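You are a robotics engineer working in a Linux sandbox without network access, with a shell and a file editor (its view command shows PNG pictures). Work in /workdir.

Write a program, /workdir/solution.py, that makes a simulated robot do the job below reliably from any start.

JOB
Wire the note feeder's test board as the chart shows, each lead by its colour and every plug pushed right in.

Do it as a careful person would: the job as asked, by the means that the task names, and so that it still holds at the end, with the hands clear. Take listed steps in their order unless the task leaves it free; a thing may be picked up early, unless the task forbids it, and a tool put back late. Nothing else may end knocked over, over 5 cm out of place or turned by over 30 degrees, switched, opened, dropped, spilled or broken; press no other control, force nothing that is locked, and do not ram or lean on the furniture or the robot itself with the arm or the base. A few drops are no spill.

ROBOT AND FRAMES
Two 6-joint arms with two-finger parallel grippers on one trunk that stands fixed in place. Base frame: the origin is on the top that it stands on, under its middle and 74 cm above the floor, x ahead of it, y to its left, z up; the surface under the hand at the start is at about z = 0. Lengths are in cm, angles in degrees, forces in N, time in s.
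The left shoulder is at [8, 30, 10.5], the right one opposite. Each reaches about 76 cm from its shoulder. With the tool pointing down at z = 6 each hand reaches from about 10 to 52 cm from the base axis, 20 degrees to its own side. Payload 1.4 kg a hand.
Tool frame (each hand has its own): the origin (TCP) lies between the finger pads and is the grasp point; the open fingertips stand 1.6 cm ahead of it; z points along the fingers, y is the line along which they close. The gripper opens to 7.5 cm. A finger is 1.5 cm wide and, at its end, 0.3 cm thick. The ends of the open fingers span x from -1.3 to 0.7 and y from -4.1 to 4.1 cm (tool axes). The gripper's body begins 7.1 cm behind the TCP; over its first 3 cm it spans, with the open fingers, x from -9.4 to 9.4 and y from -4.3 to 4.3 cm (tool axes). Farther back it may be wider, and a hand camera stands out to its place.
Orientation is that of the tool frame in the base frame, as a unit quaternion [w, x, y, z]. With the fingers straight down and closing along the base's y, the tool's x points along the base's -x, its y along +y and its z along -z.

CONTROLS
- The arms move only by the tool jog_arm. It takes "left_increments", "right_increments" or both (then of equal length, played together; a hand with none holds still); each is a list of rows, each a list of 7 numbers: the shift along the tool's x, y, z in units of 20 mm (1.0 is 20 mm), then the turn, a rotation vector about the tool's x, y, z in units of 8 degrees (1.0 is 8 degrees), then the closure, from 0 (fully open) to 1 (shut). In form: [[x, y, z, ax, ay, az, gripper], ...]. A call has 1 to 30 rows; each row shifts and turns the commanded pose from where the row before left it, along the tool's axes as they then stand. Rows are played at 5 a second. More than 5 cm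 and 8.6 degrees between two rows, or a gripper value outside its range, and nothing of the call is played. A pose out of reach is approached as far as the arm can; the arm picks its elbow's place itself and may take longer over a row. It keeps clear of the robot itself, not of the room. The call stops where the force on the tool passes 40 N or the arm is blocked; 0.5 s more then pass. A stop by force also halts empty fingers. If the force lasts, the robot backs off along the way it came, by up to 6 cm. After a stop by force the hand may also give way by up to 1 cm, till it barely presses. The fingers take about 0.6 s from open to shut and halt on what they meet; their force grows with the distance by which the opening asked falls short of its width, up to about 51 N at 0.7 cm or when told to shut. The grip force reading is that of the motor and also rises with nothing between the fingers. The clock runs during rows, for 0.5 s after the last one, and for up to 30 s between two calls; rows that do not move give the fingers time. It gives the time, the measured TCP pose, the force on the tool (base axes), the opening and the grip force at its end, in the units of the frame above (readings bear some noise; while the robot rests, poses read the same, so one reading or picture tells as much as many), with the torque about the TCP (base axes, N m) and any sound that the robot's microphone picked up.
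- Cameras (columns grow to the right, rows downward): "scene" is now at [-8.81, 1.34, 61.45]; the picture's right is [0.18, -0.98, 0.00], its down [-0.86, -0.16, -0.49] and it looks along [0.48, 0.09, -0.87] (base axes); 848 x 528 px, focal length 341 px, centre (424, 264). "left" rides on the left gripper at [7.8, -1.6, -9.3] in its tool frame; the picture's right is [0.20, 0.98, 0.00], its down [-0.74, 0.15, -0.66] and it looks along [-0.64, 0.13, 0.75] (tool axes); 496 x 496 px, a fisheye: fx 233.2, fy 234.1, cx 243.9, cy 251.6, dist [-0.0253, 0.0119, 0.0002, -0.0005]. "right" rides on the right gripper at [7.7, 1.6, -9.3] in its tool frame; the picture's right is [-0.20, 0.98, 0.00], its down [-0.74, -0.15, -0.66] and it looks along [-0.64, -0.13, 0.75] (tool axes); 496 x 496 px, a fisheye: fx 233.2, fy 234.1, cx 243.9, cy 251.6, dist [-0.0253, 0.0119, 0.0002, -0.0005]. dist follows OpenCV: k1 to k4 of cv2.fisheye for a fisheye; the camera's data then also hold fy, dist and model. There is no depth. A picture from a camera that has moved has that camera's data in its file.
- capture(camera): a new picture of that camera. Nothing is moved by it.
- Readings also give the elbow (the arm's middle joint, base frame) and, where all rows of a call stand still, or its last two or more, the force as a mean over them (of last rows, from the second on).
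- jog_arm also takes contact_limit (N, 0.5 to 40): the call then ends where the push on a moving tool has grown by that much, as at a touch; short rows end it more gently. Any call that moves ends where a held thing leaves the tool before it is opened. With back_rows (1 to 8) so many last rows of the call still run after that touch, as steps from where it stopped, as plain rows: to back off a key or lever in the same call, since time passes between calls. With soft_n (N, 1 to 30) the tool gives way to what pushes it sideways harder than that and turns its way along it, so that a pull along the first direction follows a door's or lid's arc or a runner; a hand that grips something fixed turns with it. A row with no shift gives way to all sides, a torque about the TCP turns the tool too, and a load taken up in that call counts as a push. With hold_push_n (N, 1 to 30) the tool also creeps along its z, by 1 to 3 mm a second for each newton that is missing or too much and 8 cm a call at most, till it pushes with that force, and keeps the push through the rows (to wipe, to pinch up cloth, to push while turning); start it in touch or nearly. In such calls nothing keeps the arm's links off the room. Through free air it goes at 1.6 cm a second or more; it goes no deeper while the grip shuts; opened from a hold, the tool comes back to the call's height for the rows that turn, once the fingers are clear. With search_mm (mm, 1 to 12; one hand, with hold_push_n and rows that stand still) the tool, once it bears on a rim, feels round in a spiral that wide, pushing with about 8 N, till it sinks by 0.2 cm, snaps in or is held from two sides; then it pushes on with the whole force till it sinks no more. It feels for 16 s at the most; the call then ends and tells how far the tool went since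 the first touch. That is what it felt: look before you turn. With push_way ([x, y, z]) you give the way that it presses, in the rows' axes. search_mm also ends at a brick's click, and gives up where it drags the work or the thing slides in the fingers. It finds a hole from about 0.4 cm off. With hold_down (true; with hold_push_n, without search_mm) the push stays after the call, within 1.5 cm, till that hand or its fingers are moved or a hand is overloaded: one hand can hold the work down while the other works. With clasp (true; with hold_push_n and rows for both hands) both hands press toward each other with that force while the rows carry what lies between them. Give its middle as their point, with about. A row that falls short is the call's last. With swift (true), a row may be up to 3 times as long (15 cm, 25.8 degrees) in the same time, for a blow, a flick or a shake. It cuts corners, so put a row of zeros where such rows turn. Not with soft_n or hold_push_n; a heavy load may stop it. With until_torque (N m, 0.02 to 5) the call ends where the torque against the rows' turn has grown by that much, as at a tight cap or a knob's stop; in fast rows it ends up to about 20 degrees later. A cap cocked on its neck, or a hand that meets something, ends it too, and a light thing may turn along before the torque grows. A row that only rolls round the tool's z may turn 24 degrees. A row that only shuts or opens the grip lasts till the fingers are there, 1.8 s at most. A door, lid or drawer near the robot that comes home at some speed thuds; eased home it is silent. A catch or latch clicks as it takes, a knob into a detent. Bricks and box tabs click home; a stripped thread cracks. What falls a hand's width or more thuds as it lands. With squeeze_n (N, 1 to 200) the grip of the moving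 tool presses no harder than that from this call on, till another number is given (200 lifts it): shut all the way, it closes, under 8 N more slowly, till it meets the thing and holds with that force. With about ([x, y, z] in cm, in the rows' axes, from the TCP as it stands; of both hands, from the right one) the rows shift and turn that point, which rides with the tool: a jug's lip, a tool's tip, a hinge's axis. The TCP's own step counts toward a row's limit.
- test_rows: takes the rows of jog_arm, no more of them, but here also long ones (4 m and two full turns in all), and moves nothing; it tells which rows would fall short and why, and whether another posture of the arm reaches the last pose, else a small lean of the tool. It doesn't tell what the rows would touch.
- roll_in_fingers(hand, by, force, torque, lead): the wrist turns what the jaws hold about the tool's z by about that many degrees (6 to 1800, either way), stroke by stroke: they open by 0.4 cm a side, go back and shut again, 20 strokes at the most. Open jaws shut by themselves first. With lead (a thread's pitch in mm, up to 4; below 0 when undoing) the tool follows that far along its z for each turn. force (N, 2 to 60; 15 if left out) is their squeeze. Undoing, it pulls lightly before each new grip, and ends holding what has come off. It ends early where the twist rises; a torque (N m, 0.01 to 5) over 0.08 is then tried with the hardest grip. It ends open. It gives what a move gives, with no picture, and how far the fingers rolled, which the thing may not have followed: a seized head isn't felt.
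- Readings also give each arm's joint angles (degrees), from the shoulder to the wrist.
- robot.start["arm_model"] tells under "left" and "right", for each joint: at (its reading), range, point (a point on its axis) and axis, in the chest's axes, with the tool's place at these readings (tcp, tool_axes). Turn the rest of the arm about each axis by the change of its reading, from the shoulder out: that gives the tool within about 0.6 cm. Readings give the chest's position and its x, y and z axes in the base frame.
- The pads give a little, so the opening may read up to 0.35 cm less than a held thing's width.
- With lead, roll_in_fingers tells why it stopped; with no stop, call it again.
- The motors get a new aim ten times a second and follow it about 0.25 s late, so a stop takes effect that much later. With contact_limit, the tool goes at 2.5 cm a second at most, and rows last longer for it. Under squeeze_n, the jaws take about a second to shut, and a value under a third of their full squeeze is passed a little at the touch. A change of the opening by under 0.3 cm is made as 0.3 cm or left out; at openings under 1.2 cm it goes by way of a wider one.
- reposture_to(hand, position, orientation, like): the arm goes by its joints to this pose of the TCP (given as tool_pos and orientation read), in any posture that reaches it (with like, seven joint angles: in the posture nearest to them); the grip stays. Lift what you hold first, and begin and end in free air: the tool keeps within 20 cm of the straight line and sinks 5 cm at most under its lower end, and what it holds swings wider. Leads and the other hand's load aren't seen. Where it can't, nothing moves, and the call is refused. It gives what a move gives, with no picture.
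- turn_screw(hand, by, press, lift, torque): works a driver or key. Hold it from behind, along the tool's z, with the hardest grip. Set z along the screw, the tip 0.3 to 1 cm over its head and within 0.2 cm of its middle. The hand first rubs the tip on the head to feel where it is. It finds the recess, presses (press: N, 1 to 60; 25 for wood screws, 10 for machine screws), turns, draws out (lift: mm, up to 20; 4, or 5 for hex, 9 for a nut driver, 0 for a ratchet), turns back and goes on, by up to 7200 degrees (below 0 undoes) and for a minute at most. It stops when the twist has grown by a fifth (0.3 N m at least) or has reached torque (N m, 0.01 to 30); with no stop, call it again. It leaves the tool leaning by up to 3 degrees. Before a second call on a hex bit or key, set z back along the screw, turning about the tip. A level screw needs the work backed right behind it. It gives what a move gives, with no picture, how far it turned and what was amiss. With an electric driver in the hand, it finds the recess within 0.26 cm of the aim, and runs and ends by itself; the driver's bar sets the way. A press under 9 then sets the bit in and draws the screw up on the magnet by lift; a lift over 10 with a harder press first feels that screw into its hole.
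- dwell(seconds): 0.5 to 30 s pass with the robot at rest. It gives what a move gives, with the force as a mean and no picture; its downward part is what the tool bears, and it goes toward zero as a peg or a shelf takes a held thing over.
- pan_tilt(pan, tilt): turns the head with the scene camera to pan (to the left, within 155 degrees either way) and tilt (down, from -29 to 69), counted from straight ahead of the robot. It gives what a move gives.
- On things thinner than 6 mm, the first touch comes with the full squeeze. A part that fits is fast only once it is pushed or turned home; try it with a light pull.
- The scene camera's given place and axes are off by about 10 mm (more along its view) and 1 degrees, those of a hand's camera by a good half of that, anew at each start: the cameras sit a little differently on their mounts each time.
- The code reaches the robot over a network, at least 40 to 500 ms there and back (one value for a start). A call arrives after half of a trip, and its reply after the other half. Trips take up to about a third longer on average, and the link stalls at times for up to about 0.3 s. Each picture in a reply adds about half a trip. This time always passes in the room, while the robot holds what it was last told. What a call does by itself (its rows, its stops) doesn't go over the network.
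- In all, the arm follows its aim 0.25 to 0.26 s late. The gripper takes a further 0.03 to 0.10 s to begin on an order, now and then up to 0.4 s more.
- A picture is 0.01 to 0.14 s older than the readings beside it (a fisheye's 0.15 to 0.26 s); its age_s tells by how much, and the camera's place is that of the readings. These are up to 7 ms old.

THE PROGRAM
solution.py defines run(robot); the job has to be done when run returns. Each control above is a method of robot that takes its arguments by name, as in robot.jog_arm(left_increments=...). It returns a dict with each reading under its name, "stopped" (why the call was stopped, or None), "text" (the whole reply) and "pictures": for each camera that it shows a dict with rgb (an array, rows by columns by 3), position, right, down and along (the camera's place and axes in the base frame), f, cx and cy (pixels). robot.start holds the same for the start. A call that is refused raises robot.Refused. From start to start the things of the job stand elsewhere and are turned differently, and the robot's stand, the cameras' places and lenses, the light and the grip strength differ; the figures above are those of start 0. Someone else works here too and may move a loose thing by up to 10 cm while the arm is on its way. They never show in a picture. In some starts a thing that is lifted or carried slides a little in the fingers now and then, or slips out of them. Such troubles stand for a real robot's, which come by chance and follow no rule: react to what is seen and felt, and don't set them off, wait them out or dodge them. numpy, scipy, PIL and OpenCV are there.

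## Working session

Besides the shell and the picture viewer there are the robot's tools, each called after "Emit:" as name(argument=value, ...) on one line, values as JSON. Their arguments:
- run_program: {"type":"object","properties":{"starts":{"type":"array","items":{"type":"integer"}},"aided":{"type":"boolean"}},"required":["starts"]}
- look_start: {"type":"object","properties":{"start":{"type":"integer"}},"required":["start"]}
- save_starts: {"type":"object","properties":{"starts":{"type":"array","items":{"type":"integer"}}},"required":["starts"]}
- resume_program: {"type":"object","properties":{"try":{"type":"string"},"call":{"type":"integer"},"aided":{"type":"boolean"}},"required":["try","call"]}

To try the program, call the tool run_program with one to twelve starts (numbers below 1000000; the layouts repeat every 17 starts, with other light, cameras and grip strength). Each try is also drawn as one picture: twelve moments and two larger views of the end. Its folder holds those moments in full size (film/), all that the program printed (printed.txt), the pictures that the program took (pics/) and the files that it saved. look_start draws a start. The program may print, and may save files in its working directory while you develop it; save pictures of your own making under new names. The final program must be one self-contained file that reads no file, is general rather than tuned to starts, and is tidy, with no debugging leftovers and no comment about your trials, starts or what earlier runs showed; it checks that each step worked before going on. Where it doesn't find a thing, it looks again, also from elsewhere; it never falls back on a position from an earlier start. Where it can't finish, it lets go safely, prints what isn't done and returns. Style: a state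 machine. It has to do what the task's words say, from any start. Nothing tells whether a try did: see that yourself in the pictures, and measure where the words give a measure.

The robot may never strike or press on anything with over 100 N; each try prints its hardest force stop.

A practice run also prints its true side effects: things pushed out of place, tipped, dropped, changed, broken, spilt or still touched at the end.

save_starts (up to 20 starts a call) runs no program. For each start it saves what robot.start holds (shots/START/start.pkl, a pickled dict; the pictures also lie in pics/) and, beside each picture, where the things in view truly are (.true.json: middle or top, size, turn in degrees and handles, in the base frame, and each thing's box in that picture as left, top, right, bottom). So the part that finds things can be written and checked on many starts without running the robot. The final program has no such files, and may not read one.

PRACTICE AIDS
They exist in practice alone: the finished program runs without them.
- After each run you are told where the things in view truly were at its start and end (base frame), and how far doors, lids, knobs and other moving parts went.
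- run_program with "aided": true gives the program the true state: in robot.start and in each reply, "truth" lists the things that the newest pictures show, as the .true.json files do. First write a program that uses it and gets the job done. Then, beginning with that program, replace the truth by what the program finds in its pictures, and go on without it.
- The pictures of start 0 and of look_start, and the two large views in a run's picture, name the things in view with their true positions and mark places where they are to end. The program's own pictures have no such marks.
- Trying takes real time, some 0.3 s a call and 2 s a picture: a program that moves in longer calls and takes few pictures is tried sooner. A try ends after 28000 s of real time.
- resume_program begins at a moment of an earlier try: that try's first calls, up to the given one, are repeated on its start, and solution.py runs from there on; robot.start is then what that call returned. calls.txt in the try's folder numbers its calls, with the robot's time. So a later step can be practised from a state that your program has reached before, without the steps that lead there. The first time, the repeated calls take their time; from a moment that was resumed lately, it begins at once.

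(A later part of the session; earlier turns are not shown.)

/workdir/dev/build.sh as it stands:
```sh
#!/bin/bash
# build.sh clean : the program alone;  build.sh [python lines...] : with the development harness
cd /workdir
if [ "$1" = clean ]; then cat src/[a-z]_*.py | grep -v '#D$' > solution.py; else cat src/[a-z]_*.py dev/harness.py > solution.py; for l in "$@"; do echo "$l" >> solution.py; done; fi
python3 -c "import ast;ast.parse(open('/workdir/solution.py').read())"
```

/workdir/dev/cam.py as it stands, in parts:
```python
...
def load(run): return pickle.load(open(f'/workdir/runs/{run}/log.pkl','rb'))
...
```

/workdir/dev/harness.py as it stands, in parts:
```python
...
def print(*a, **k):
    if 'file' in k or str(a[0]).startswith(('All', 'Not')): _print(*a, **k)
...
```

View /tmp/m.png

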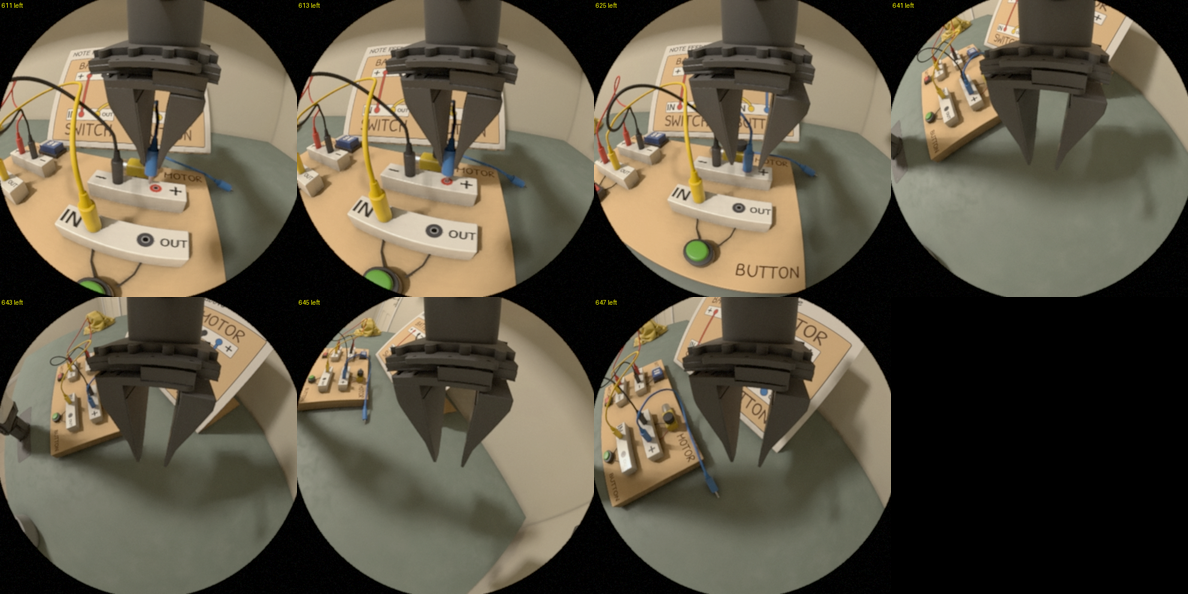

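```bash
cd /workdir; python3 - <<'E'
import pickle,numpy as np,glob,re
np.set_printoptions(suppress=True,precision=1,linewidth=200)
for d in sorted(glob.glob('runs/053_*')):
    log=pickle.load(open(d+'/log.pkl','rb'))
    if d.endswith('513'): print(log[0][2]['arm_model']['left']['range'])
    j4=[r['left_joint angles'][4] for n,kw,r in log if 'left_joint angles' in r]
    print(d,'max j4',max(j4))
    for l in open(d+'/notes.txt'):
        m=re.search(r'!! miss (\w+) \[(.*?)\] \[(.*?)\] (\d+)$',l)
        if m:
            e=np.array(m[3].split(),float); r=log[int(m[4])][2]
            if e[3]<-2.2: print('   ',m[1],m[4],e,np.array(r[m[1]+'_joint angles']),np.array(r[m[1]+'_ft_torque']))
E
```

```text
[[-148.0, 173.0], [-88.0, 118.0], [0.0, 0.0], [2.0, 175.0], [-88.0, 88.0], [2.0, 178.0], [-118.0, 118.0]]
runs/053_start513 max j4 85.1
runs/053_start517 max j4 85.5
runs/053_start521 max j4 86.1
runs/053_start522 max j4 84.3
runs/053_start523 max j4 85.2
runs/053_start524 max j4 85.4
runs/053_start525 max j4 86.9
runs/053_start526 max j4 86.5
runs/053_start527 max j4 85.7
runs/053_start528 max j4 86.0
runs/053_start529 max j4 86.8
runs/053_start531 max j4 84.8
    left 466 [ 0.3 -0.   1.5 -3.4  1.9  0.1] [-42.4  29.3   0.   51.3  80.7  86.6 -96. ] [ 0.2 -0.1  0.1]
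    left 630 [ 0.4 -0.5  3.1 -5.2 -1.9  0.3] [45.  41.1  0.  39.5 78.5 85.6 50.1] [-0.2 -0.2  0. ]
    left 632 [-0.2 -0.1 -0.3 -5.5 -0.5 -0.4] [44.1 41.4  0.  36.3 78.1 87.2 49.3] [-0.3 -0.3  0.1]
    left 642 [-0.2  0.  -0.3 -2.5 -0.1 -0.2] [29.8 29.5  0.  61.6 80.3 71.  79.9] [-0.2 -0.2 -0. ]
```

```bash
cd /workdir; python3 dev/pv.py 053_start517 578-630 -c 4 -s 0.62
```

```text
[578, 582, 585, 591, 609, 611, 615, 618, 624]
```

View /tmp/m.png

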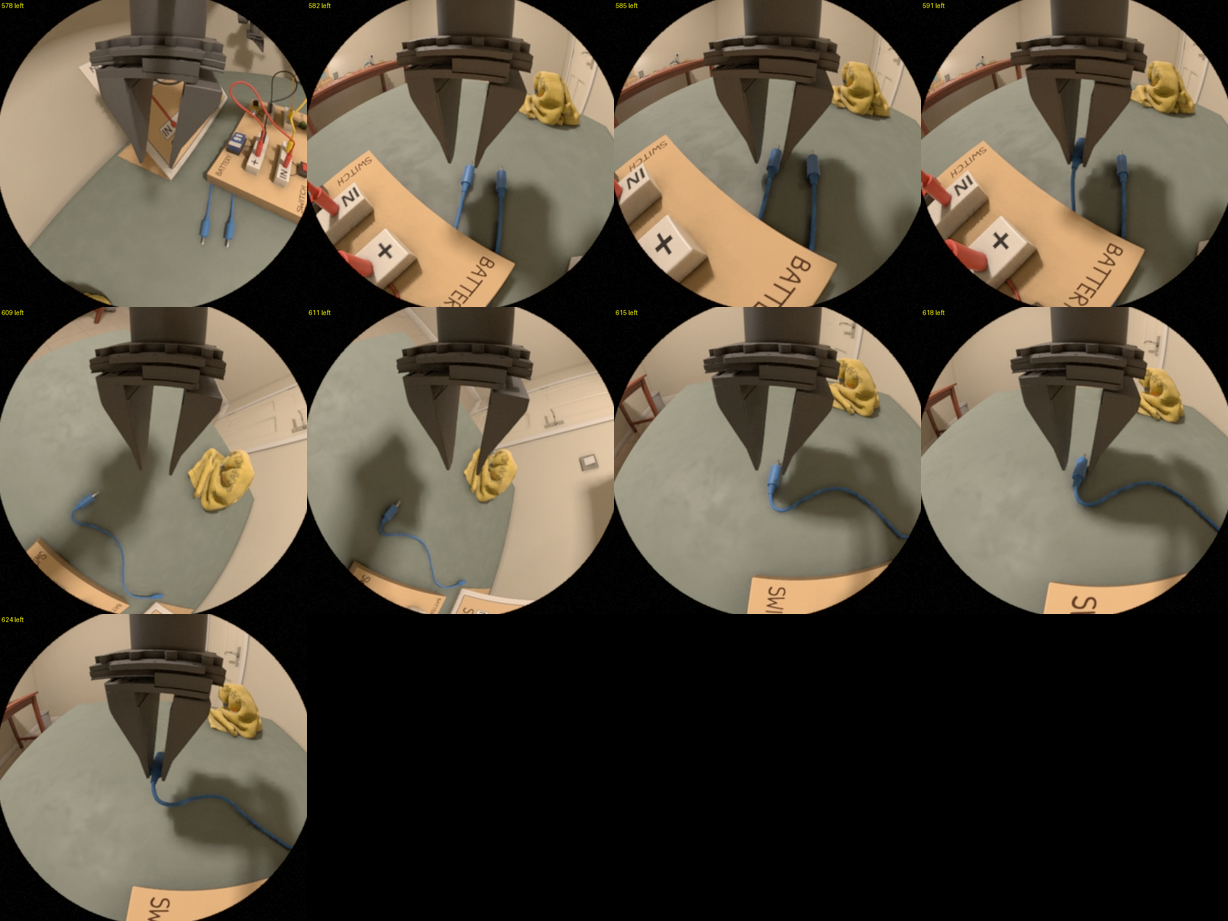

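```bash
cd /workdir; bash dev/build.sh clean; python3 dev/lint.py; grep -v '#D$' src/c_view.py; grep -v '#D$' src/d_board.py
```

```text
# ----------------------------------------------------------------------------------- cameras

TABLE_COLOUR = np.array([4.65, 0.0, 0.18])        # in the terms of View.logs, under plain light


class View:
    """A picture with its camera; a hand camera's pose comes from the arm's calibration."""

    def __init__(self, picture, arm=None):
        self.rgb = picture["rgb"]
        self.focal = np.array([picture["f"], picture.get("fy", picture["f"])])
        self.centre = np.array([picture["cx"], picture["cy"]])
        self.dist = picture["dist"] if picture.get("model") == "fisheye" else None
        self.p = np.array(picture["position"], float)
        self.R = Rotation.from_matrix(np.column_stack([picture[k] for k in ("right", "down", "along")])).as_matrix()
        self.arm, self.cache = arm, {}
        if arm:
            tool = self.R @ arm.mount[1].T
            reading = arm.chain.inverse(self.p - tool @ arm.mount[0], tool, arm.reading)
            arm.track(arm.reading if reading is None else reading)
            self.q, self.width = arm.q, arm.width
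            self.update()

    def update(self):
        self.p, self.R = self.arm.camera_pose(self.q)
        self.cache.pop("clear", None)

    def bend(self, angle):
        return 1 + sum(k * angle ** (2 * i + 2) for i, k in enumerate(self.dist))

    def project(self, points):
        local = (points - self.p) @ self.R
        if self.dist is None:
            return local[..., :2] / np.maximum(local[..., 2:], 1e-3) * self.focal + self.centre
        radius = np.maximum(np.linalg.norm(local[..., :2], axis=-1, keepdims=True), 1e-9)
        angle = np.minimum(np.arctan2(radius, local[..., 2:]), 1.5)
        return local[..., :2] / radius * angle * self.bend(angle) * self.focal + self.centre

    def ray(self, pixels):
        flat = (np.asarray(pixels, float) - self.centre) / self.focal
        if self.dist is None:
            return unit(np.concatenate([flat, np.ones_like(flat[..., :1])], -1)) @ self.R.T
        radius = np.maximum(np.linalg.norm(flat, axis=-1, keepdims=True), 1e-9)
        angle = radius
        for _ in range(5):
            angle = radius / self.bend(angle)
        return np.concatenate([flat / radius * np.sin(angle), np.cos(angle)], -1) @ self.R.T

    def hit(self, pixels, z):
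        """Where the rays through these pixels meet the level z."""
        ray = self.ray(pixels)
        return self.p + ray * (z - self.p[2]) / ray[..., 2:]

    def sample(self, image, points):
        where = self.project(points).astype(np.float32)
        return cv2.remap(image, where[..., 0], where[..., 1], cv2.INTER_LINEAR)

    def level(self, image, centre, reach, step):
        """The image as seen from above on the level of centre; rows run along y, columns along x."""
        return self.sample(image, level_grid(centre, reach, step))

    def cached(self, key, make):
        if key not in self.cache:
            self.cache[key] = make()
        return self.cache[key]

    def logs(self):
        """Log brightness of green, and the log ratios red to green and green to blue."""
        def make():
            red, green, blue = cv2.split(np.log(cv2.GaussianBlur(self.rgb.astype(np.float32), (0, 0), 0.6) + 8))
            cast = np.float32(self.arm.cast if self.arm else 0).reshape(-1, 1, 1)
            return np.array([green, red - green, green - blue]) - cast
        return self.cached("logs", make)

    def colour_cast(self):
        """How far the table, the least red of the large things in view, is from its plain colour."""
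        logs = self.logs()[:, self.clear() > 0]
        logs = logs[:, (logs[0] > 4) & (logs[2] > -0.05)]
        return np.median(logs[:, logs[1] < np.percentile(logs[1], 3) + 0.07], 1) - TABLE_COLOUR

    def hue(self, colour):
        """For each pixel, from 0 to 1, how much it has this lead colour."""
        def make():
            level, rg, gb = self.logs()
            if colour == "red":
                return ramp(rg - 0.5 * gb, 0.15, 0.75)
            if colour == "yellow":
                return ramp(gb - np.abs(rg), 0.38, 1.1)
            if colour == "blue":
                return ramp(-rg - gb, -0.1, 0.6)
            not_green = cv2.GaussianBlur(rg - 0.42 * gb, (0, 0), 0.7)
            grey = ramp(np.hypot(rg - 0.12, gb - 0.17), 0.36, 0.22)
            return ramp(not_green, -0.04, 0.03) * ramp(level, 4.65, 4.2) * grey
        return self.cached(colour, make)

    def edges(self):
        """At twice the size, the colour gradient's products xx, xy and yy, as shares of the strongest nearby."""
        def make():
            large = cv2.resize(self.rgb.astype(np.float32), None, fx=2, fy=2, interpolation=cv2.INTER_CUBIC)
            dy, dx = np.gradient(cv2.GaussianBlur(large, (0, 0), 1.0), axis=(0, 1))
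            products = np.dstack([(a * b).sum(2) for a, b in ((dx, dx), (dx, dy), (dy, dy))])
            return products / (cv2.dilate(products[..., 0] + products[..., 2], np.ones((5, 5))) + 8)[..., None]
        return self.cached("edges", make)

    def crosses(self, points, solid, margin, until):
        """Whether the lines of sight to these points enter the convex solid before that share of their length."""
        faces = ConvexHull(solid).equations
        rate = (points - self.p) @ faces[:, :3].T
        share = (margin - faces[:, :3] @ self.p - faces[:, 3]) / np.where(rate == 0, 1e-9, rate)
        return np.where(rate < 0, share, 0.0).max(1) < np.where(rate < 0, until, share).min(1).clip(None, until)

    def own_solids(self):
        p, R = self.arm.pose(self.q)
        return [p + solid @ R.T for solid in gripper_solids(self.width)]

    def sees(self, points, screens=()):
        """Whether these points lie in the picture, hidden neither by the camera's own hand nor by the screens."""
        free = np.linalg.norm(self.project(points) - self.centre, axis=1) < 0.49 * self.rgb.shape[1]
        for solids, margin in ((self.own_solids(), 0.0), (screens, 0.1)):
            for solid in solids:
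                free &= ~self.crosses(points, solid, margin, 0.98)
        return free

    def hidden(self, solids, border=0):
        """Mask of the pixels that these convex solids cover, widened by so many pixels."""
        mask = np.zeros(self.rgb.shape[:2], np.uint8)
        for corners in solids:
            edges = np.array([np.linspace(a, b, 5) for a, b in itertools.combinations(corners, 2)])
            cv2.fillConvexPoly(mask, cv2.convexHull(self.project(edges.reshape(-1, 3)).round().astype(np.int32)), 1)
        return cv2.dilate(mask, np.ones((2 * border + 1, 2 * border + 1), np.uint8))

    def clear(self):
        """1 where the picture shows the room, 0 on the camera's own gripper and outside its lens."""
        def make():
            if self.arm is None:
                return np.ones(self.rgb.shape[:2], np.float32)
            own = self.hidden(self.own_solids(), 1)
            rows, columns = np.indices(own.shape)
            lens = np.hypot(columns - self.centre[0], rows - self.centre[1]) < 0.495 * own.shape[1]
            return (lens & (own == 0)).astype(np.float32)
        return self.cached("clear", make)


def level_grid(centre, reach, step):
    ticks = np.arange(-round(reach / step), round(reach / step) + 1) * step
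    x, y = np.meshgrid(ticks, ticks)
    return centre + np.stack([x, y, 0 * x], -1)


def peak(scores):
    """Row and column of the highest score, to a fraction of a cell; None at the border."""
    j, i = np.unravel_index(scores.argmax(), scores.shape)
    if not (0 < j < scores.shape[0] - 1 and 0 < i < scores.shape[1] - 1):
        return None
    lines = scores[j - 1:j + 2, i], scores[j, i - 1:i + 2]
    return np.array([j, i]) + [(a - c) / min(2 * (a + c - 2 * b), -1e-9) for a, b, c in lines]


# --------------------------------------------------------------------------- board and chart

BOARD_HALF = np.array([18.0, 10.5])
BOARD_TOP = 2.7
BLOCK_HALF = np.array([5.15, 1.3])
BLOCK_TOP = 4.7
BLOCKS = [(u, v) for v in (3, -3) for u in (-9, 9)]
SOCKETS = {"BATTERY +": (-11, 3), "BATTERY -": (-7, 3), "MOTOR -": (7, 3), "MOTOR +": (11, 3),
           "SWITCH IN": (-11, -3), "SWITCH OUT": (-7, -3), "BUTTON IN": (7, -3), "BUTTON OUT": (11, -3)}
RING_RADIUS = 0.62
RING_REACH = 1.2                                  # how far from its place a socket is sought
COLOURS = ("red", "yellow", "black", "blue")


class Board:
    """The board's pose: u runs to its right, v to its far side."""

    def __init__(self, x, y, yaw):
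        self.centre, self.yaw = np.array([x, y, 0.0]), yaw
        self.axes = np.column_stack([heading(yaw), heading(yaw + 90), UP])

    def point(self, u, v, z=0.0):
        return self.centre + self.axes @ (u, v, z)

    def local(self, points):
        return (points - self.centre) @ self.axes

    def socket(self, name):
        return self.point(*SOCKETS[name], BLOCK_TOP)

    def moved(self, change):
        return Board(*(np.r_[self.centre[:2], self.yaw] + change))

    def fitted(self, view, rings):
        """This pose set right by the socket rings that the view shows at these pixels."""
        seen = {name: view.hit(pixel, BLOCK_TOP) for name, pixel in rings.items()}

        def misses(change):
            return np.concatenate([change / 8] + [self.moved(change).socket(name) - seen[name] for name in seen])

        return self.moved(least_squares(misses, np.zeros(3)).x)

    def beyond(self, points):
        """How far points lie outside the board's outline; below 0 over the board."""
        return (np.abs(self.local(points)[..., :2]) - BOARD_HALF).max(-1)

    def beyond_blocks(self, points):
        local = self.local(points)[..., None, :2]
        return (np.abs(local - BLOCKS) - BLOCK_HALF).max(-1).min(-1)


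def locate_board(view, centre, reach, yaws):
    """Match the orange top and the four white blocks; gives the best pose and a score up to 1."""
    step, half = 0.3, 23.1
    _, rg, gb = view.logs()
    warmth = np.clip(rg + gb, 0.05, 0.9)
    seen = view.level(warmth, centre, reach + 15, 1.0)[view.level(view.clear(), centre, reach + 15, 1.0) > 0.9]
    if seen.size < 100 or seen.std() < 0.005:
        return None, 0.0
    divide = seen.mean()
    for _ in range(5):
        divide = (seen[seen >= divide].mean() + seen[seen <= divide].mean()) / 2
    orange = np.clip((warmth - divide) / (0.3 * divide), -1, 1) * view.clear()
    maps = [view.level(orange, at_height(centre, z), reach + half, step) for z in (BOARD_TOP, BLOCK_TOP)]
    grid, best = level_grid(np.zeros(3), half, step), (-1.0, None)
    for yaw in yaws:
        board = Board(0, 0, yaw)
        edge, block = board.beyond(grid), board.beyond_blocks(grid)
        score = 0
        for image, (plus, minus) in zip(maps, (((edge < 0) & (edge > -2), (edge > 0) & (edge < 2)),
                                               ((block > 0.3) & (block < 1.8), block < 0))):
            pattern = (plus / plus.sum() - minus / minus.sum()).astype(np.float32)
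            score = score + cv2.matchTemplate(image, pattern, cv2.TM_CCORR) / 4
        j, i = np.unravel_index(score.argmax(), score.shape)
        if score[j, i] > best[0]:
            x, y, _ = level_grid(centre, reach, step)[j, i]
            best = float(score[j, i]), Board(x, y, yaw)
    return best[1], best[0]


def find_ring(view, where, reach, least=0.75):
    """The pixel of the socket ring within reach of this place, if one matches at least so well."""
    step, half = 0.04, 0.88
    radius = np.linalg.norm(level_grid(np.zeros(3), half, step), axis=-1)
    pattern = ramp(radius, RING_RADIUS - 0.06, RING_RADIUS + 0.06).astype(np.float32)
    green = view.level(view.rgb[..., 1].astype(np.float32), where, reach + half, step)
    scores = cv2.matchTemplate(green, pattern, cv2.TM_CCOEFF_NORMED)
    cell = peak(scores)
    if cell is None or scores.max() < least:
        return None
    point = where + step * np.r_[cell[::-1] - scores.shape[0] // 2, 0]
    return view.project(point) if view.level(view.clear(), point, half, 0.2).min() > 0.5 else None


def find_rings(view, board, reach, names=SOCKETS):
    found = {name: find_ring(view, board.socket(name), reach) for name in names}
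    return {name: pixel for name, pixel in found.items() if pixel is not None}


def fingertip_points(view):
    p, R = view.arm.pose(view.q)
    return p + np.array([FINGER_APEX + (0, side * (view.width / 2 + APEX_INSET), 0) for side in (-1, 1)]) @ R.T


def find_fingertips(views):
    """Pixels of the two fingertips, which stay dark and in place while the room behind them changes; or None."""
    bright = np.percentile([view.rgb[..., 1] for view in views], 90, axis=0).astype(np.float32)
    expected = views[0].project(fingertip_points(views[0]))
    left, top = expected.mean(0).round().astype(int) - (100, 45)
    window = cv2.resize(bright[top:top + 110, left:left + 200], None, fx=4, fy=4, interpolation=cv2.INTER_CUBIC)
    labels, _ = ndimage.label(window < (np.percentile(window[-40:], 10) + np.percentile(window, 65)) / 2)
    found, sizes = np.unique(labels[-1][labels[-1] > 0], return_counts=True)
    tips = []
    for label in found[np.argsort(sizes)[-2:]]:
        rows, columns = np.nonzero(labels == label)
        tips.append((columns[rows <= rows.min() + 5].mean(), rows.min()))
    tips = (np.array(sorted(tips)) - 1.5) / 4 + (left, top)
    return tips if len(tips) == 2 and (np.ptp(tips - expected, axis=0) < (18, 6)).all() else None


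def calibrate(arm, sightings, fingertips, board, move_board):
    """Fit the arm's errors (and the board's pose) to the rings seen; gives the board and the misses in pixels."""
    count, first = len(arm.errors), sightings[0][0]

    def unpack(x):
        arm.errors = x[:count] * arm.SPREAD
        return board.moved(x[count:]) if move_board else board

    def misses(x):
        placed, out = unpack(x), []
        for view, rings in sightings:
            view.update()
            out.append(view.project(np.array([placed.socket(name) for name in rings])) - list(rings.values()))
        return np.vstack(out)

    def residuals(x):
        miss = misses(x) / 0.7
        tips = (first.project(fingertip_points(first)) - fingertips) / 0.2
        return np.r_[(miss / (1 + (miss ** 2).sum(1, keepdims=True) / 6) ** 0.3).ravel(), tips.ravel(), x[:count]]

    x = least_squares(residuals, np.r_[arm.errors / arm.SPREAD, np.zeros(3 * move_board)], max_nfev=25).x
    return unpack(x), np.linalg.norm(misses(x), axis=1)


def fit_arm(arm, views, board, move_board):
    """Calibrate the arm from these views of the board; gives the board's pose.

    At first the board is sought anew in each view; every fit brings more of the views into agreement.
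    """
    fingertips = find_fingertips(views)
    if fingertips is None:
        raise Setback(f"the {arm.name} camera did not show its fingertips")
    for sought, reach, least in ((True, 1.5, 4), (True, 1.5, 4), (True, 1.0, 3), (False, 0.5, 2), (False, 0.5, 2)):
        sightings = []
        for view in views:
            view.update()
            pose = locate_board(view, board.centre, 7, board.yaw + np.arange(-10, 11, 2))[0] if sought else board
            rings = find_rings(view, pose, reach) if pose else {}
            if len(rings) >= least:
                sightings.append((view, rings))
        if not sightings:
            raise Setback(f"the {arm.name} camera did not show the sockets")
        board, misses = calibrate(arm, sightings, fingertips, board, move_board)
    if len(sightings) < 0.75 * len(views) or np.median(misses) > 1.2:
        raise Setback(f"the {arm.name} camera's views of the sockets do not agree")
    return board


def read_chart(view):
    """The sockets of each lead's colour and the pose of the chart's foot, or None."""
    level, rg, gb = view.logs()
    discs = np.float32([[(0.502 + u / 36, 0.5 - v / 12.8) for u, v in SOCKETS.values()]])
    for warmth in np.arange(0.3, 0.75, 0.05):
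        for outline in cv2.findContours(np.uint8(rg + gb > warmth), cv2.RETR_LIST, cv2.CHAIN_APPROX_SIMPLE)[0]:
            hull = cv2.convexHull(outline)
            panel = np.float32(cv2.approxPolyDP(hull, 0.02 * cv2.arcLength(hull, True), True)[:, 0])
            if len(panel) != 4 or cv2.contourArea(outline) < max(4000, 0.9 * cv2.contourArea(panel)):
                continue
            panel = panel if cv2.contourArea(panel, True) > 0 else panel[::-1]
            panel = np.roll(panel, -panel.sum(1).argmin(), 0)
            to_picture = cv2.getPerspectiveTransform(np.float32([(0, 0), (1, 0), (1, 1), (0, 1)]), panel)
            wiring = {colour: [] for colour in COLOURS}
            for name, (x, y) in zip(SOCKETS, cv2.perspectiveTransform(discs, to_picture)[0].round().astype(int)):
                shares = {colour: view.hue(colour)[y, x] for colour in COLOURS if colour != "black"}
                around = level[max(0, y - 8):y + 9, max(0, x - 8):x + 9]
                shares["black"] = 0.5 * (level[y, x] < np.median(around) - 0.5)
                if max(shares.values()) >= 0.5:
                    wiring[max(shares, key=shares.get)].append(name)
            if all(len(ends) == 2 for ends in wiring.values()):
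                right, left = view.hit(panel[2:], 1.4)
                return wiring, Board(*(left + right)[:2] / 2, yaw_of(right - left))
    return None
```

```bash
cd /workdir; grep -v '#D$' src/f_plug.py; cat dev/lint.py; grep -n -E "note\(|truth|open\(|pickle|keep_|#D|start [0-9]|trial" solution.py
```

```text
# ------------------------------------------------------------------------------------- plugs

# Along a plug's axis, counted from the middle of its body toward the pin.
PLUG_TIP, PLUG_FACE, PLUG_SHOULDER, PLUG_REAR = 2.65, 1.25, -1.25, -2.35
PLUG_RADIUS = 0.6
CORD_LENGTH = 28.5

# Points of the outline: place on the axis, radius, angle from the side toward the pin's end,
# and whether the body's colour ends there.
HALF_OUTLINE = ([(place, PLUG_RADIUS, 0, 1) for place in np.linspace(-1.05, 1.05, 7)]
                + [(-1.55, 0.41, 0, 1), (-1.85, 0.36, 0, 1), (-2.15, 0.31, 0, 1), (-2.6, 0.18, 0, 1)]
                + [(PLUG_FACE, PLUG_RADIUS - 0.02, angle, 1) for angle in (30, 42, 54, 66)]
                + [(PLUG_SHOULDER, PLUG_RADIUS - 0.02, -28, 1)]
                + [(1.75, 0.2, 0, 0), (1.95, 0.2, 0, 0), (2.15, 0.2, 0, 0), (2.35, 0.17, 0, 0), (2.55, 0.13, 0, 0),
                   (PLUG_TIP, 0.1, 75, 0)])
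OUTLINE = np.vstack([np.array(HALF_OUTLINE) * (1, 1, -1, 1) + (0, 0, 180, 0), HALF_OUTLINE])


class Plug:
    """What is known of a plug's pose: middle of the body, way of the pin, and their covariance."""

    def __init__(self, centre, axis, shift=0.0, swing=0.0):
        self.centre, self.axis, self.doubt = np.array(centre, float), unit(axis), np.zeros((6, 6))
        self.quality = 0.0                        # how plainly its last picture showed it
        self.loosen(shift, swing)

    def at(self, place):
        return self.centre + place * self.axis

    @property
    def tip(self):
        return self.at(PLUG_TIP)

    @property
    def rear(self):
        return self.at(PLUG_REAR)

    def loosen(self, shift, swing, way=None):
        """Allow for a further shift (along way, if given) and a further swing in degrees."""
        self.doubt[:3, :3] += shift ** 2 * (np.eye(3) if way is None else np.outer(way, way))
        self.doubt[3:, 3:] += math.radians(swing) ** 2 * (np.eye(3) - np.outer(self.axis, self.axis))
        return self

    def out_of(self, p, R):
        """This pose, given in the frame p, R, as seen from outside it."""
        plug, both = Plug(p + R @ self.centre, R @ self.axis), np.kron(np.eye(2), R)
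        plug.doubt = both @ self.doubt @ both.T
        return plug

    def into(self, p, R):
        return self.out_of(-R.T @ p, R.T)

    def copy(self):
        return self.out_of(np.zeros(3), np.eye(3))

    def learn(self, place, way, point, error):
        """Take in that this place of the axis lies level with point, measured along way."""
        row = np.r_[way, place * way]
        gain = self.doubt @ row / (row @ self.doubt @ row + error ** 2)
        change = gain * (way @ (point - self.at(place)))
        self.centre, self.axis = self.centre + change[:3], unit(self.axis + change[3:])
        self.doubt = self.doubt - np.outer(gain, row @ self.doubt)
        return self

    def between_pads(self):
        """Take in that the body lies midway between the pads of the tool in whose frame it is given."""
        for place in (-1, 1):
            self.learn(place, np.array([0.0, 1, 0]), np.zeros(3), 0.05)
        return self

    def square_to(self, way):
        """Take in that the axis is square to this way, within a degree or so."""
        return self.learn(100.0, way, self.centre, 2.0)


def holding(grasp, centre, axis, closing, back=0.0):
    """The tool pose so far back from holding a plug as grasp at this centre and axis, the pads closing that way."""
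    R = frame(axis, closing) @ frame(grasp.axis, np.array([0.0, 1, 0])).T
    return centre - R @ grasp.centre - back * R[:, 2], R


def outline(view, poses):
    """For each pose (centre and axis) the points of its outline in this view, and the outward way at each."""
    centres, axes = poses[:, None, :3], unit(poses[:, None, 3:])
    sight = unit(centres - view.p)
    across = unit(np.cross(axes, sight))
    along, rim, end_on = np.cross(sight, across), np.cross(axes, across), (axes * sight).sum(-1, keepdims=True)
    place, radius, angle, _ = OUTLINE.T[..., None]
    cos, sin = np.cos(np.radians(angle)), np.sin(np.radians(angle))
    points = centres + place * axes + radius * (cos * across + sin * np.sign(end_on) * rim)
    return points, unit(cos * (np.abs(end_on) + 0.15) * across + sin * along)


def exposed(view, pose, screens):
    """Which points of the outline neither the plug's own body nor a hand nor these solids hide."""
    points = outline(view, pose[None])[0][0]
    plug = Plug(pose[:3], pose[3:])
    sides = [unit(np.cross(plug.axis, plug.centre - view.p))]
    sides.append(np.cross(plug.axis, sides[0]))
    body = np.array([plug.at(place) + PLUG_RADIUS * (cosd(angle) * sides[0] + sind(angle) * sides[1])
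                     for place in (PLUG_FACE, PLUG_SHOULDER) for angle in range(0, 360, 30)])
    thin = OUTLINE[:, 1] < 0.5
    inner = points + 0.2 * (plug.at(OUTLINE[:, :1]) - points)
    return view.sees(inner, screens) & ~(thin & view.crosses(points, body, 0.05, 1.1))


def outline_fit(view, colour, poses):
    """For each pose and each point of its outline: the colour inside and outside, and the edge's strength."""
    points, ways = outline(view, poses)
    pixels = view.project(points)
    outward = unit(view.project(points + 0.05 * ways) - pixels)

    def read(image, *offsets):
        where = np.float32([pixels + offset * outward for offset in offsets])
        return np.mean([cv2.remap(image, w[..., 0], w[..., 1], cv2.INTER_LINEAR) for w in where], 0)

    hue, coloured = view.hue(colour), OUTLINE[:, 3]
    where = np.float32(2 * pixels + 0.5)
    xx, xy, yy = np.moveaxis(cv2.remap(view.edges(), where[..., 0], where[..., 1], cv2.INTER_LINEAR), -1, 0)
    x, y = outward[..., 0], outward[..., 1]
    return coloured * read(hue, -1.2, -3.0), coloured * read(hue, 1.6, 3.2), xx * x * x + 2 * xy * x * y + yy * y * y


def outline_scores(view, colour, poses, seen):
    inside, outside, edge = outline_fit(view, colour, poses)
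    return (inside - outside + 0.8 * edge) @ seen / len(OUTLINE)


def observe(view, colour, belief, screens=()):
    """The belief improved by this picture, or None if the plug is not seen there."""
    random = np.random.default_rng(0)
    start = np.r_[belief.centre, belief.axis]
    prior = belief.copy().loosen(0.08, 3).doubt + 1e-6 * np.eye(6)
    mean, spread, penalty = start, 1.5 * prior, np.linalg.inv(prior) / 120
    for count in [1500] + [300] * 9:
        seen = exposed(view, mean, screens)
        poses = random.multivariate_normal(mean, spread, count, method="eigh")
        scores = outline_scores(view, colour, poses, seen) - ((poses - start) @ penalty * (poses - start)).sum(1)
        best = poses[np.argsort(scores)[-30:]]
        mean, spread = best[-15:].mean(0), 0.75 * np.cov(best.T) + 0.25 * spread * (count < 1000)
    (inside,), (outside,), (edge,) = outline_fit(view, colour, mean[None])
    fit, belief, body = Plug(mean[:3], mean[3:]), belief.copy(), seen * OUTLINE[:, 3]
    filled, framed, sharp = (share @ body / max(body.sum(), 8) for share in (inside, inside - outside, edge))
    if filled * sharp < 0.1:
        return None
    weights = seen * edge * (inside - outside + 0.5)
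    for place, way, weight in zip(OUTLINE[:, 0], outline(view, mean[None])[1][0], weights):
        if weight > 0.1:
            belief.learn(place, way, fit.at(place), 0.08 / math.sqrt(weight))
    belief.quality = framed * sharp * min(1.0, seen.sum() / 30)
    return belief


def likeness(view, colour, poses):
    """How much each pose looks like a loose plug: its outline, a filled body, a cord behind and a bright pin ahead."""
    def along(image, first, last):
        places = np.linspace(first, last, 6)[:, None]
        return view.sample(image, poses[:, None, :3] + places * poses[:, None, 3:]).mean(1)

    hue, level = view.hue(colour), view.logs()[0]
    gleam = ramp(along(level, 1.7, 2.5) - along(level, -1.1, 1.1), 0.0, 0.6)
    end_on = np.abs((unit(poses[:, :3] - view.p) * poses[:, 3:]).sum(1))
    return (outline_scores(view, colour, poses, np.ones(len(OUTLINE))) + 0.5 * along(hue, -1.1, 1.1) + 0.15 * gleam
            + 0.2 * along(hue, -2.4, -3.6) - 0.35 * along(hue, 2.7, 4.0) - ramp(end_on, 0.65, 1.0))


def spot_plugs(view, colour, room):
    """The loose plugs of this colour that lie in view, the plainest first."""
    screens = room.lookalikes(colour)
    hue = view.hue(colour) * view.clear() * (1 - view.hidden(screens))
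    thick = cv2.GaussianBlur(hue, (0, 0), 2.5) - 0.7 * cv2.GaussianBlur(hue, (0, 0), 10)
    rows, columns = np.nonzero((thick > 0.3) & (thick == ndimage.maximum_filter(thick, 13)))
    guesses = []
    for i in np.argsort(-thick[rows, columns])[:40]:
        sight = view.ray((columns[i], rows[i]))
        centre = room.resting_place(view.p, sight) if sight[2] < -0.6 else None
        if centre is not None and room.may_lie_at(centre, colour):
            slopes = [(0, 0), (-30, 0.9)] if room.board.beyond(centre) < 6 else [(0, 0)]
            poses = np.array([[*(centre + rise * sight / sight[2] + shift * axis), *axis]
                              for pitch, rise in slopes for yaw in range(0, 360, 10)
                              for axis in [heading(yaw, pitch)] for shift in np.arange(-0.8, 0.9, 0.2)])
            scores = likeness(view, colour, poses) + 0.15 * poses[:, 5]
            guesses.append((scores.max(), poses[scores.argmax()]))
    found = []
    for _, pose in sorted(guesses, key=lambda guess: -guess[0])[:6]:
        if all(math.dist(pose[:3], other.centre) > 1.0 for other in found):
            guess = Plug(pose[:3], pose[3:], 0.3, 14).loosen(0.5, 0, unit(pose[:3] - view.p))
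            guess.learn(PLUG_FACE, UP, guess.at(PLUG_FACE), 0.1).learn(PLUG_REAR, UP, guess.rear, 0.5)
            plug = observe(view, colour, guess, screens)
            if plug and all(math.dist(plug.centre, other.centre) > 1.0 for other in found):
                plug.quality = likeness(view, colour, np.r_[plug.centre, plug.axis][None])[0]
                found.append(plug)
    return sorted((plug for plug in found if plug.quality > 1.2), key=lambda plug: -plug.quality)


"""undefined and unused names, unused methods, long lines"""
import ast,sys,builtins,re,symtable
src=open(sys.argv[1] if len(sys.argv)>1 else '/workdir/solution.py').read(); tree=ast.parse(src)
top=symtable.symtable(src,'s','exec'); G={s.get_name() for s in top.get_symbols() if s.is_assigned() or s.is_imported() or s.is_namespace()}
def walk(t):
    for s in t.get_symbols():
        if s.is_global() and s.is_referenced() and s.get_name() not in G and not hasattr(builtins,s.get_name()): print('undefined',s.get_name(),'in',t.get_name())
    for c in t.get_children(): walk(c)
walk(top)
words=re.findall(r'[A-Za-z_]\w*',re.sub(r'""".*?"""|#.*','',src,flags=0))
from collections import Counter
C=Counter(words)
for n in sorted(G):
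    if C[n]<2 and n!='run': print('unused global',n)
attrs={n.attr for n in ast.walk(tree) if isinstance(n,ast.Attribute)}
defined=set()
for c in ast.walk(tree):
    if isinstance(c,ast.ClassDef):
        for f in c.body:
            if isinstance(f,ast.FunctionDef):
                defined.add(f.name)
                if f.name not in attrs and not f.name.startswith('__'): print('unused method',c.name,f.name)
    if isinstance(c,ast.FunctionDef):
        names=[n for n in ast.walk(c) if isinstance(n,ast.Name)]
        loads={n.id for n in names if isinstance(n.ctx,ast.Load)}
        for a in c.args.args:
            if a.arg not in loads and a.arg!='self': print('unused arg',c.name,a.arg)
        for n in {n.id for n in names if isinstance(n.ctx,ast.Store)}-loads-{'_'}: print('unused local',c.name,n)
stored={n.attr for n in ast.walk(tree) if isinstance(n,ast.Attribute) and isinstance(n.ctx,ast.Store)}
loaded={n.attr for n in ast.walk(tree) if isinstance(n,ast.Attribute) and isinstance(n.ctx,ast.Load)}
for a in stored-loaded: print('attribute never read',a)
for n in ast.walk(tree):
    if isinstance(n,ast.Attribute) and isinstance(n.value,ast.Name) and n.value.id in('self','arm','left','right','room','plug','view','board','keeper') and n.attr not in defined|stored|{'SPREAD'}: print('unknown attribute',n.value.id,n.attr,n.lineno)
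for i,l in enumerate(src.split('\n')):
    if len(l)>125: print('long',i+1,len(l))
```

```bash
cd /workdir; bash dev/build.sh clean; cp solution.py /tmp/sol_054.py; awk 'length>120' solution.py | wc -l; ls runs | grep -E "start(53[2-9]|54[0-3])$"; md5sum solution.py
```

```text
0
fb7847acadb699669f803e83b91b0786  solution.py
```

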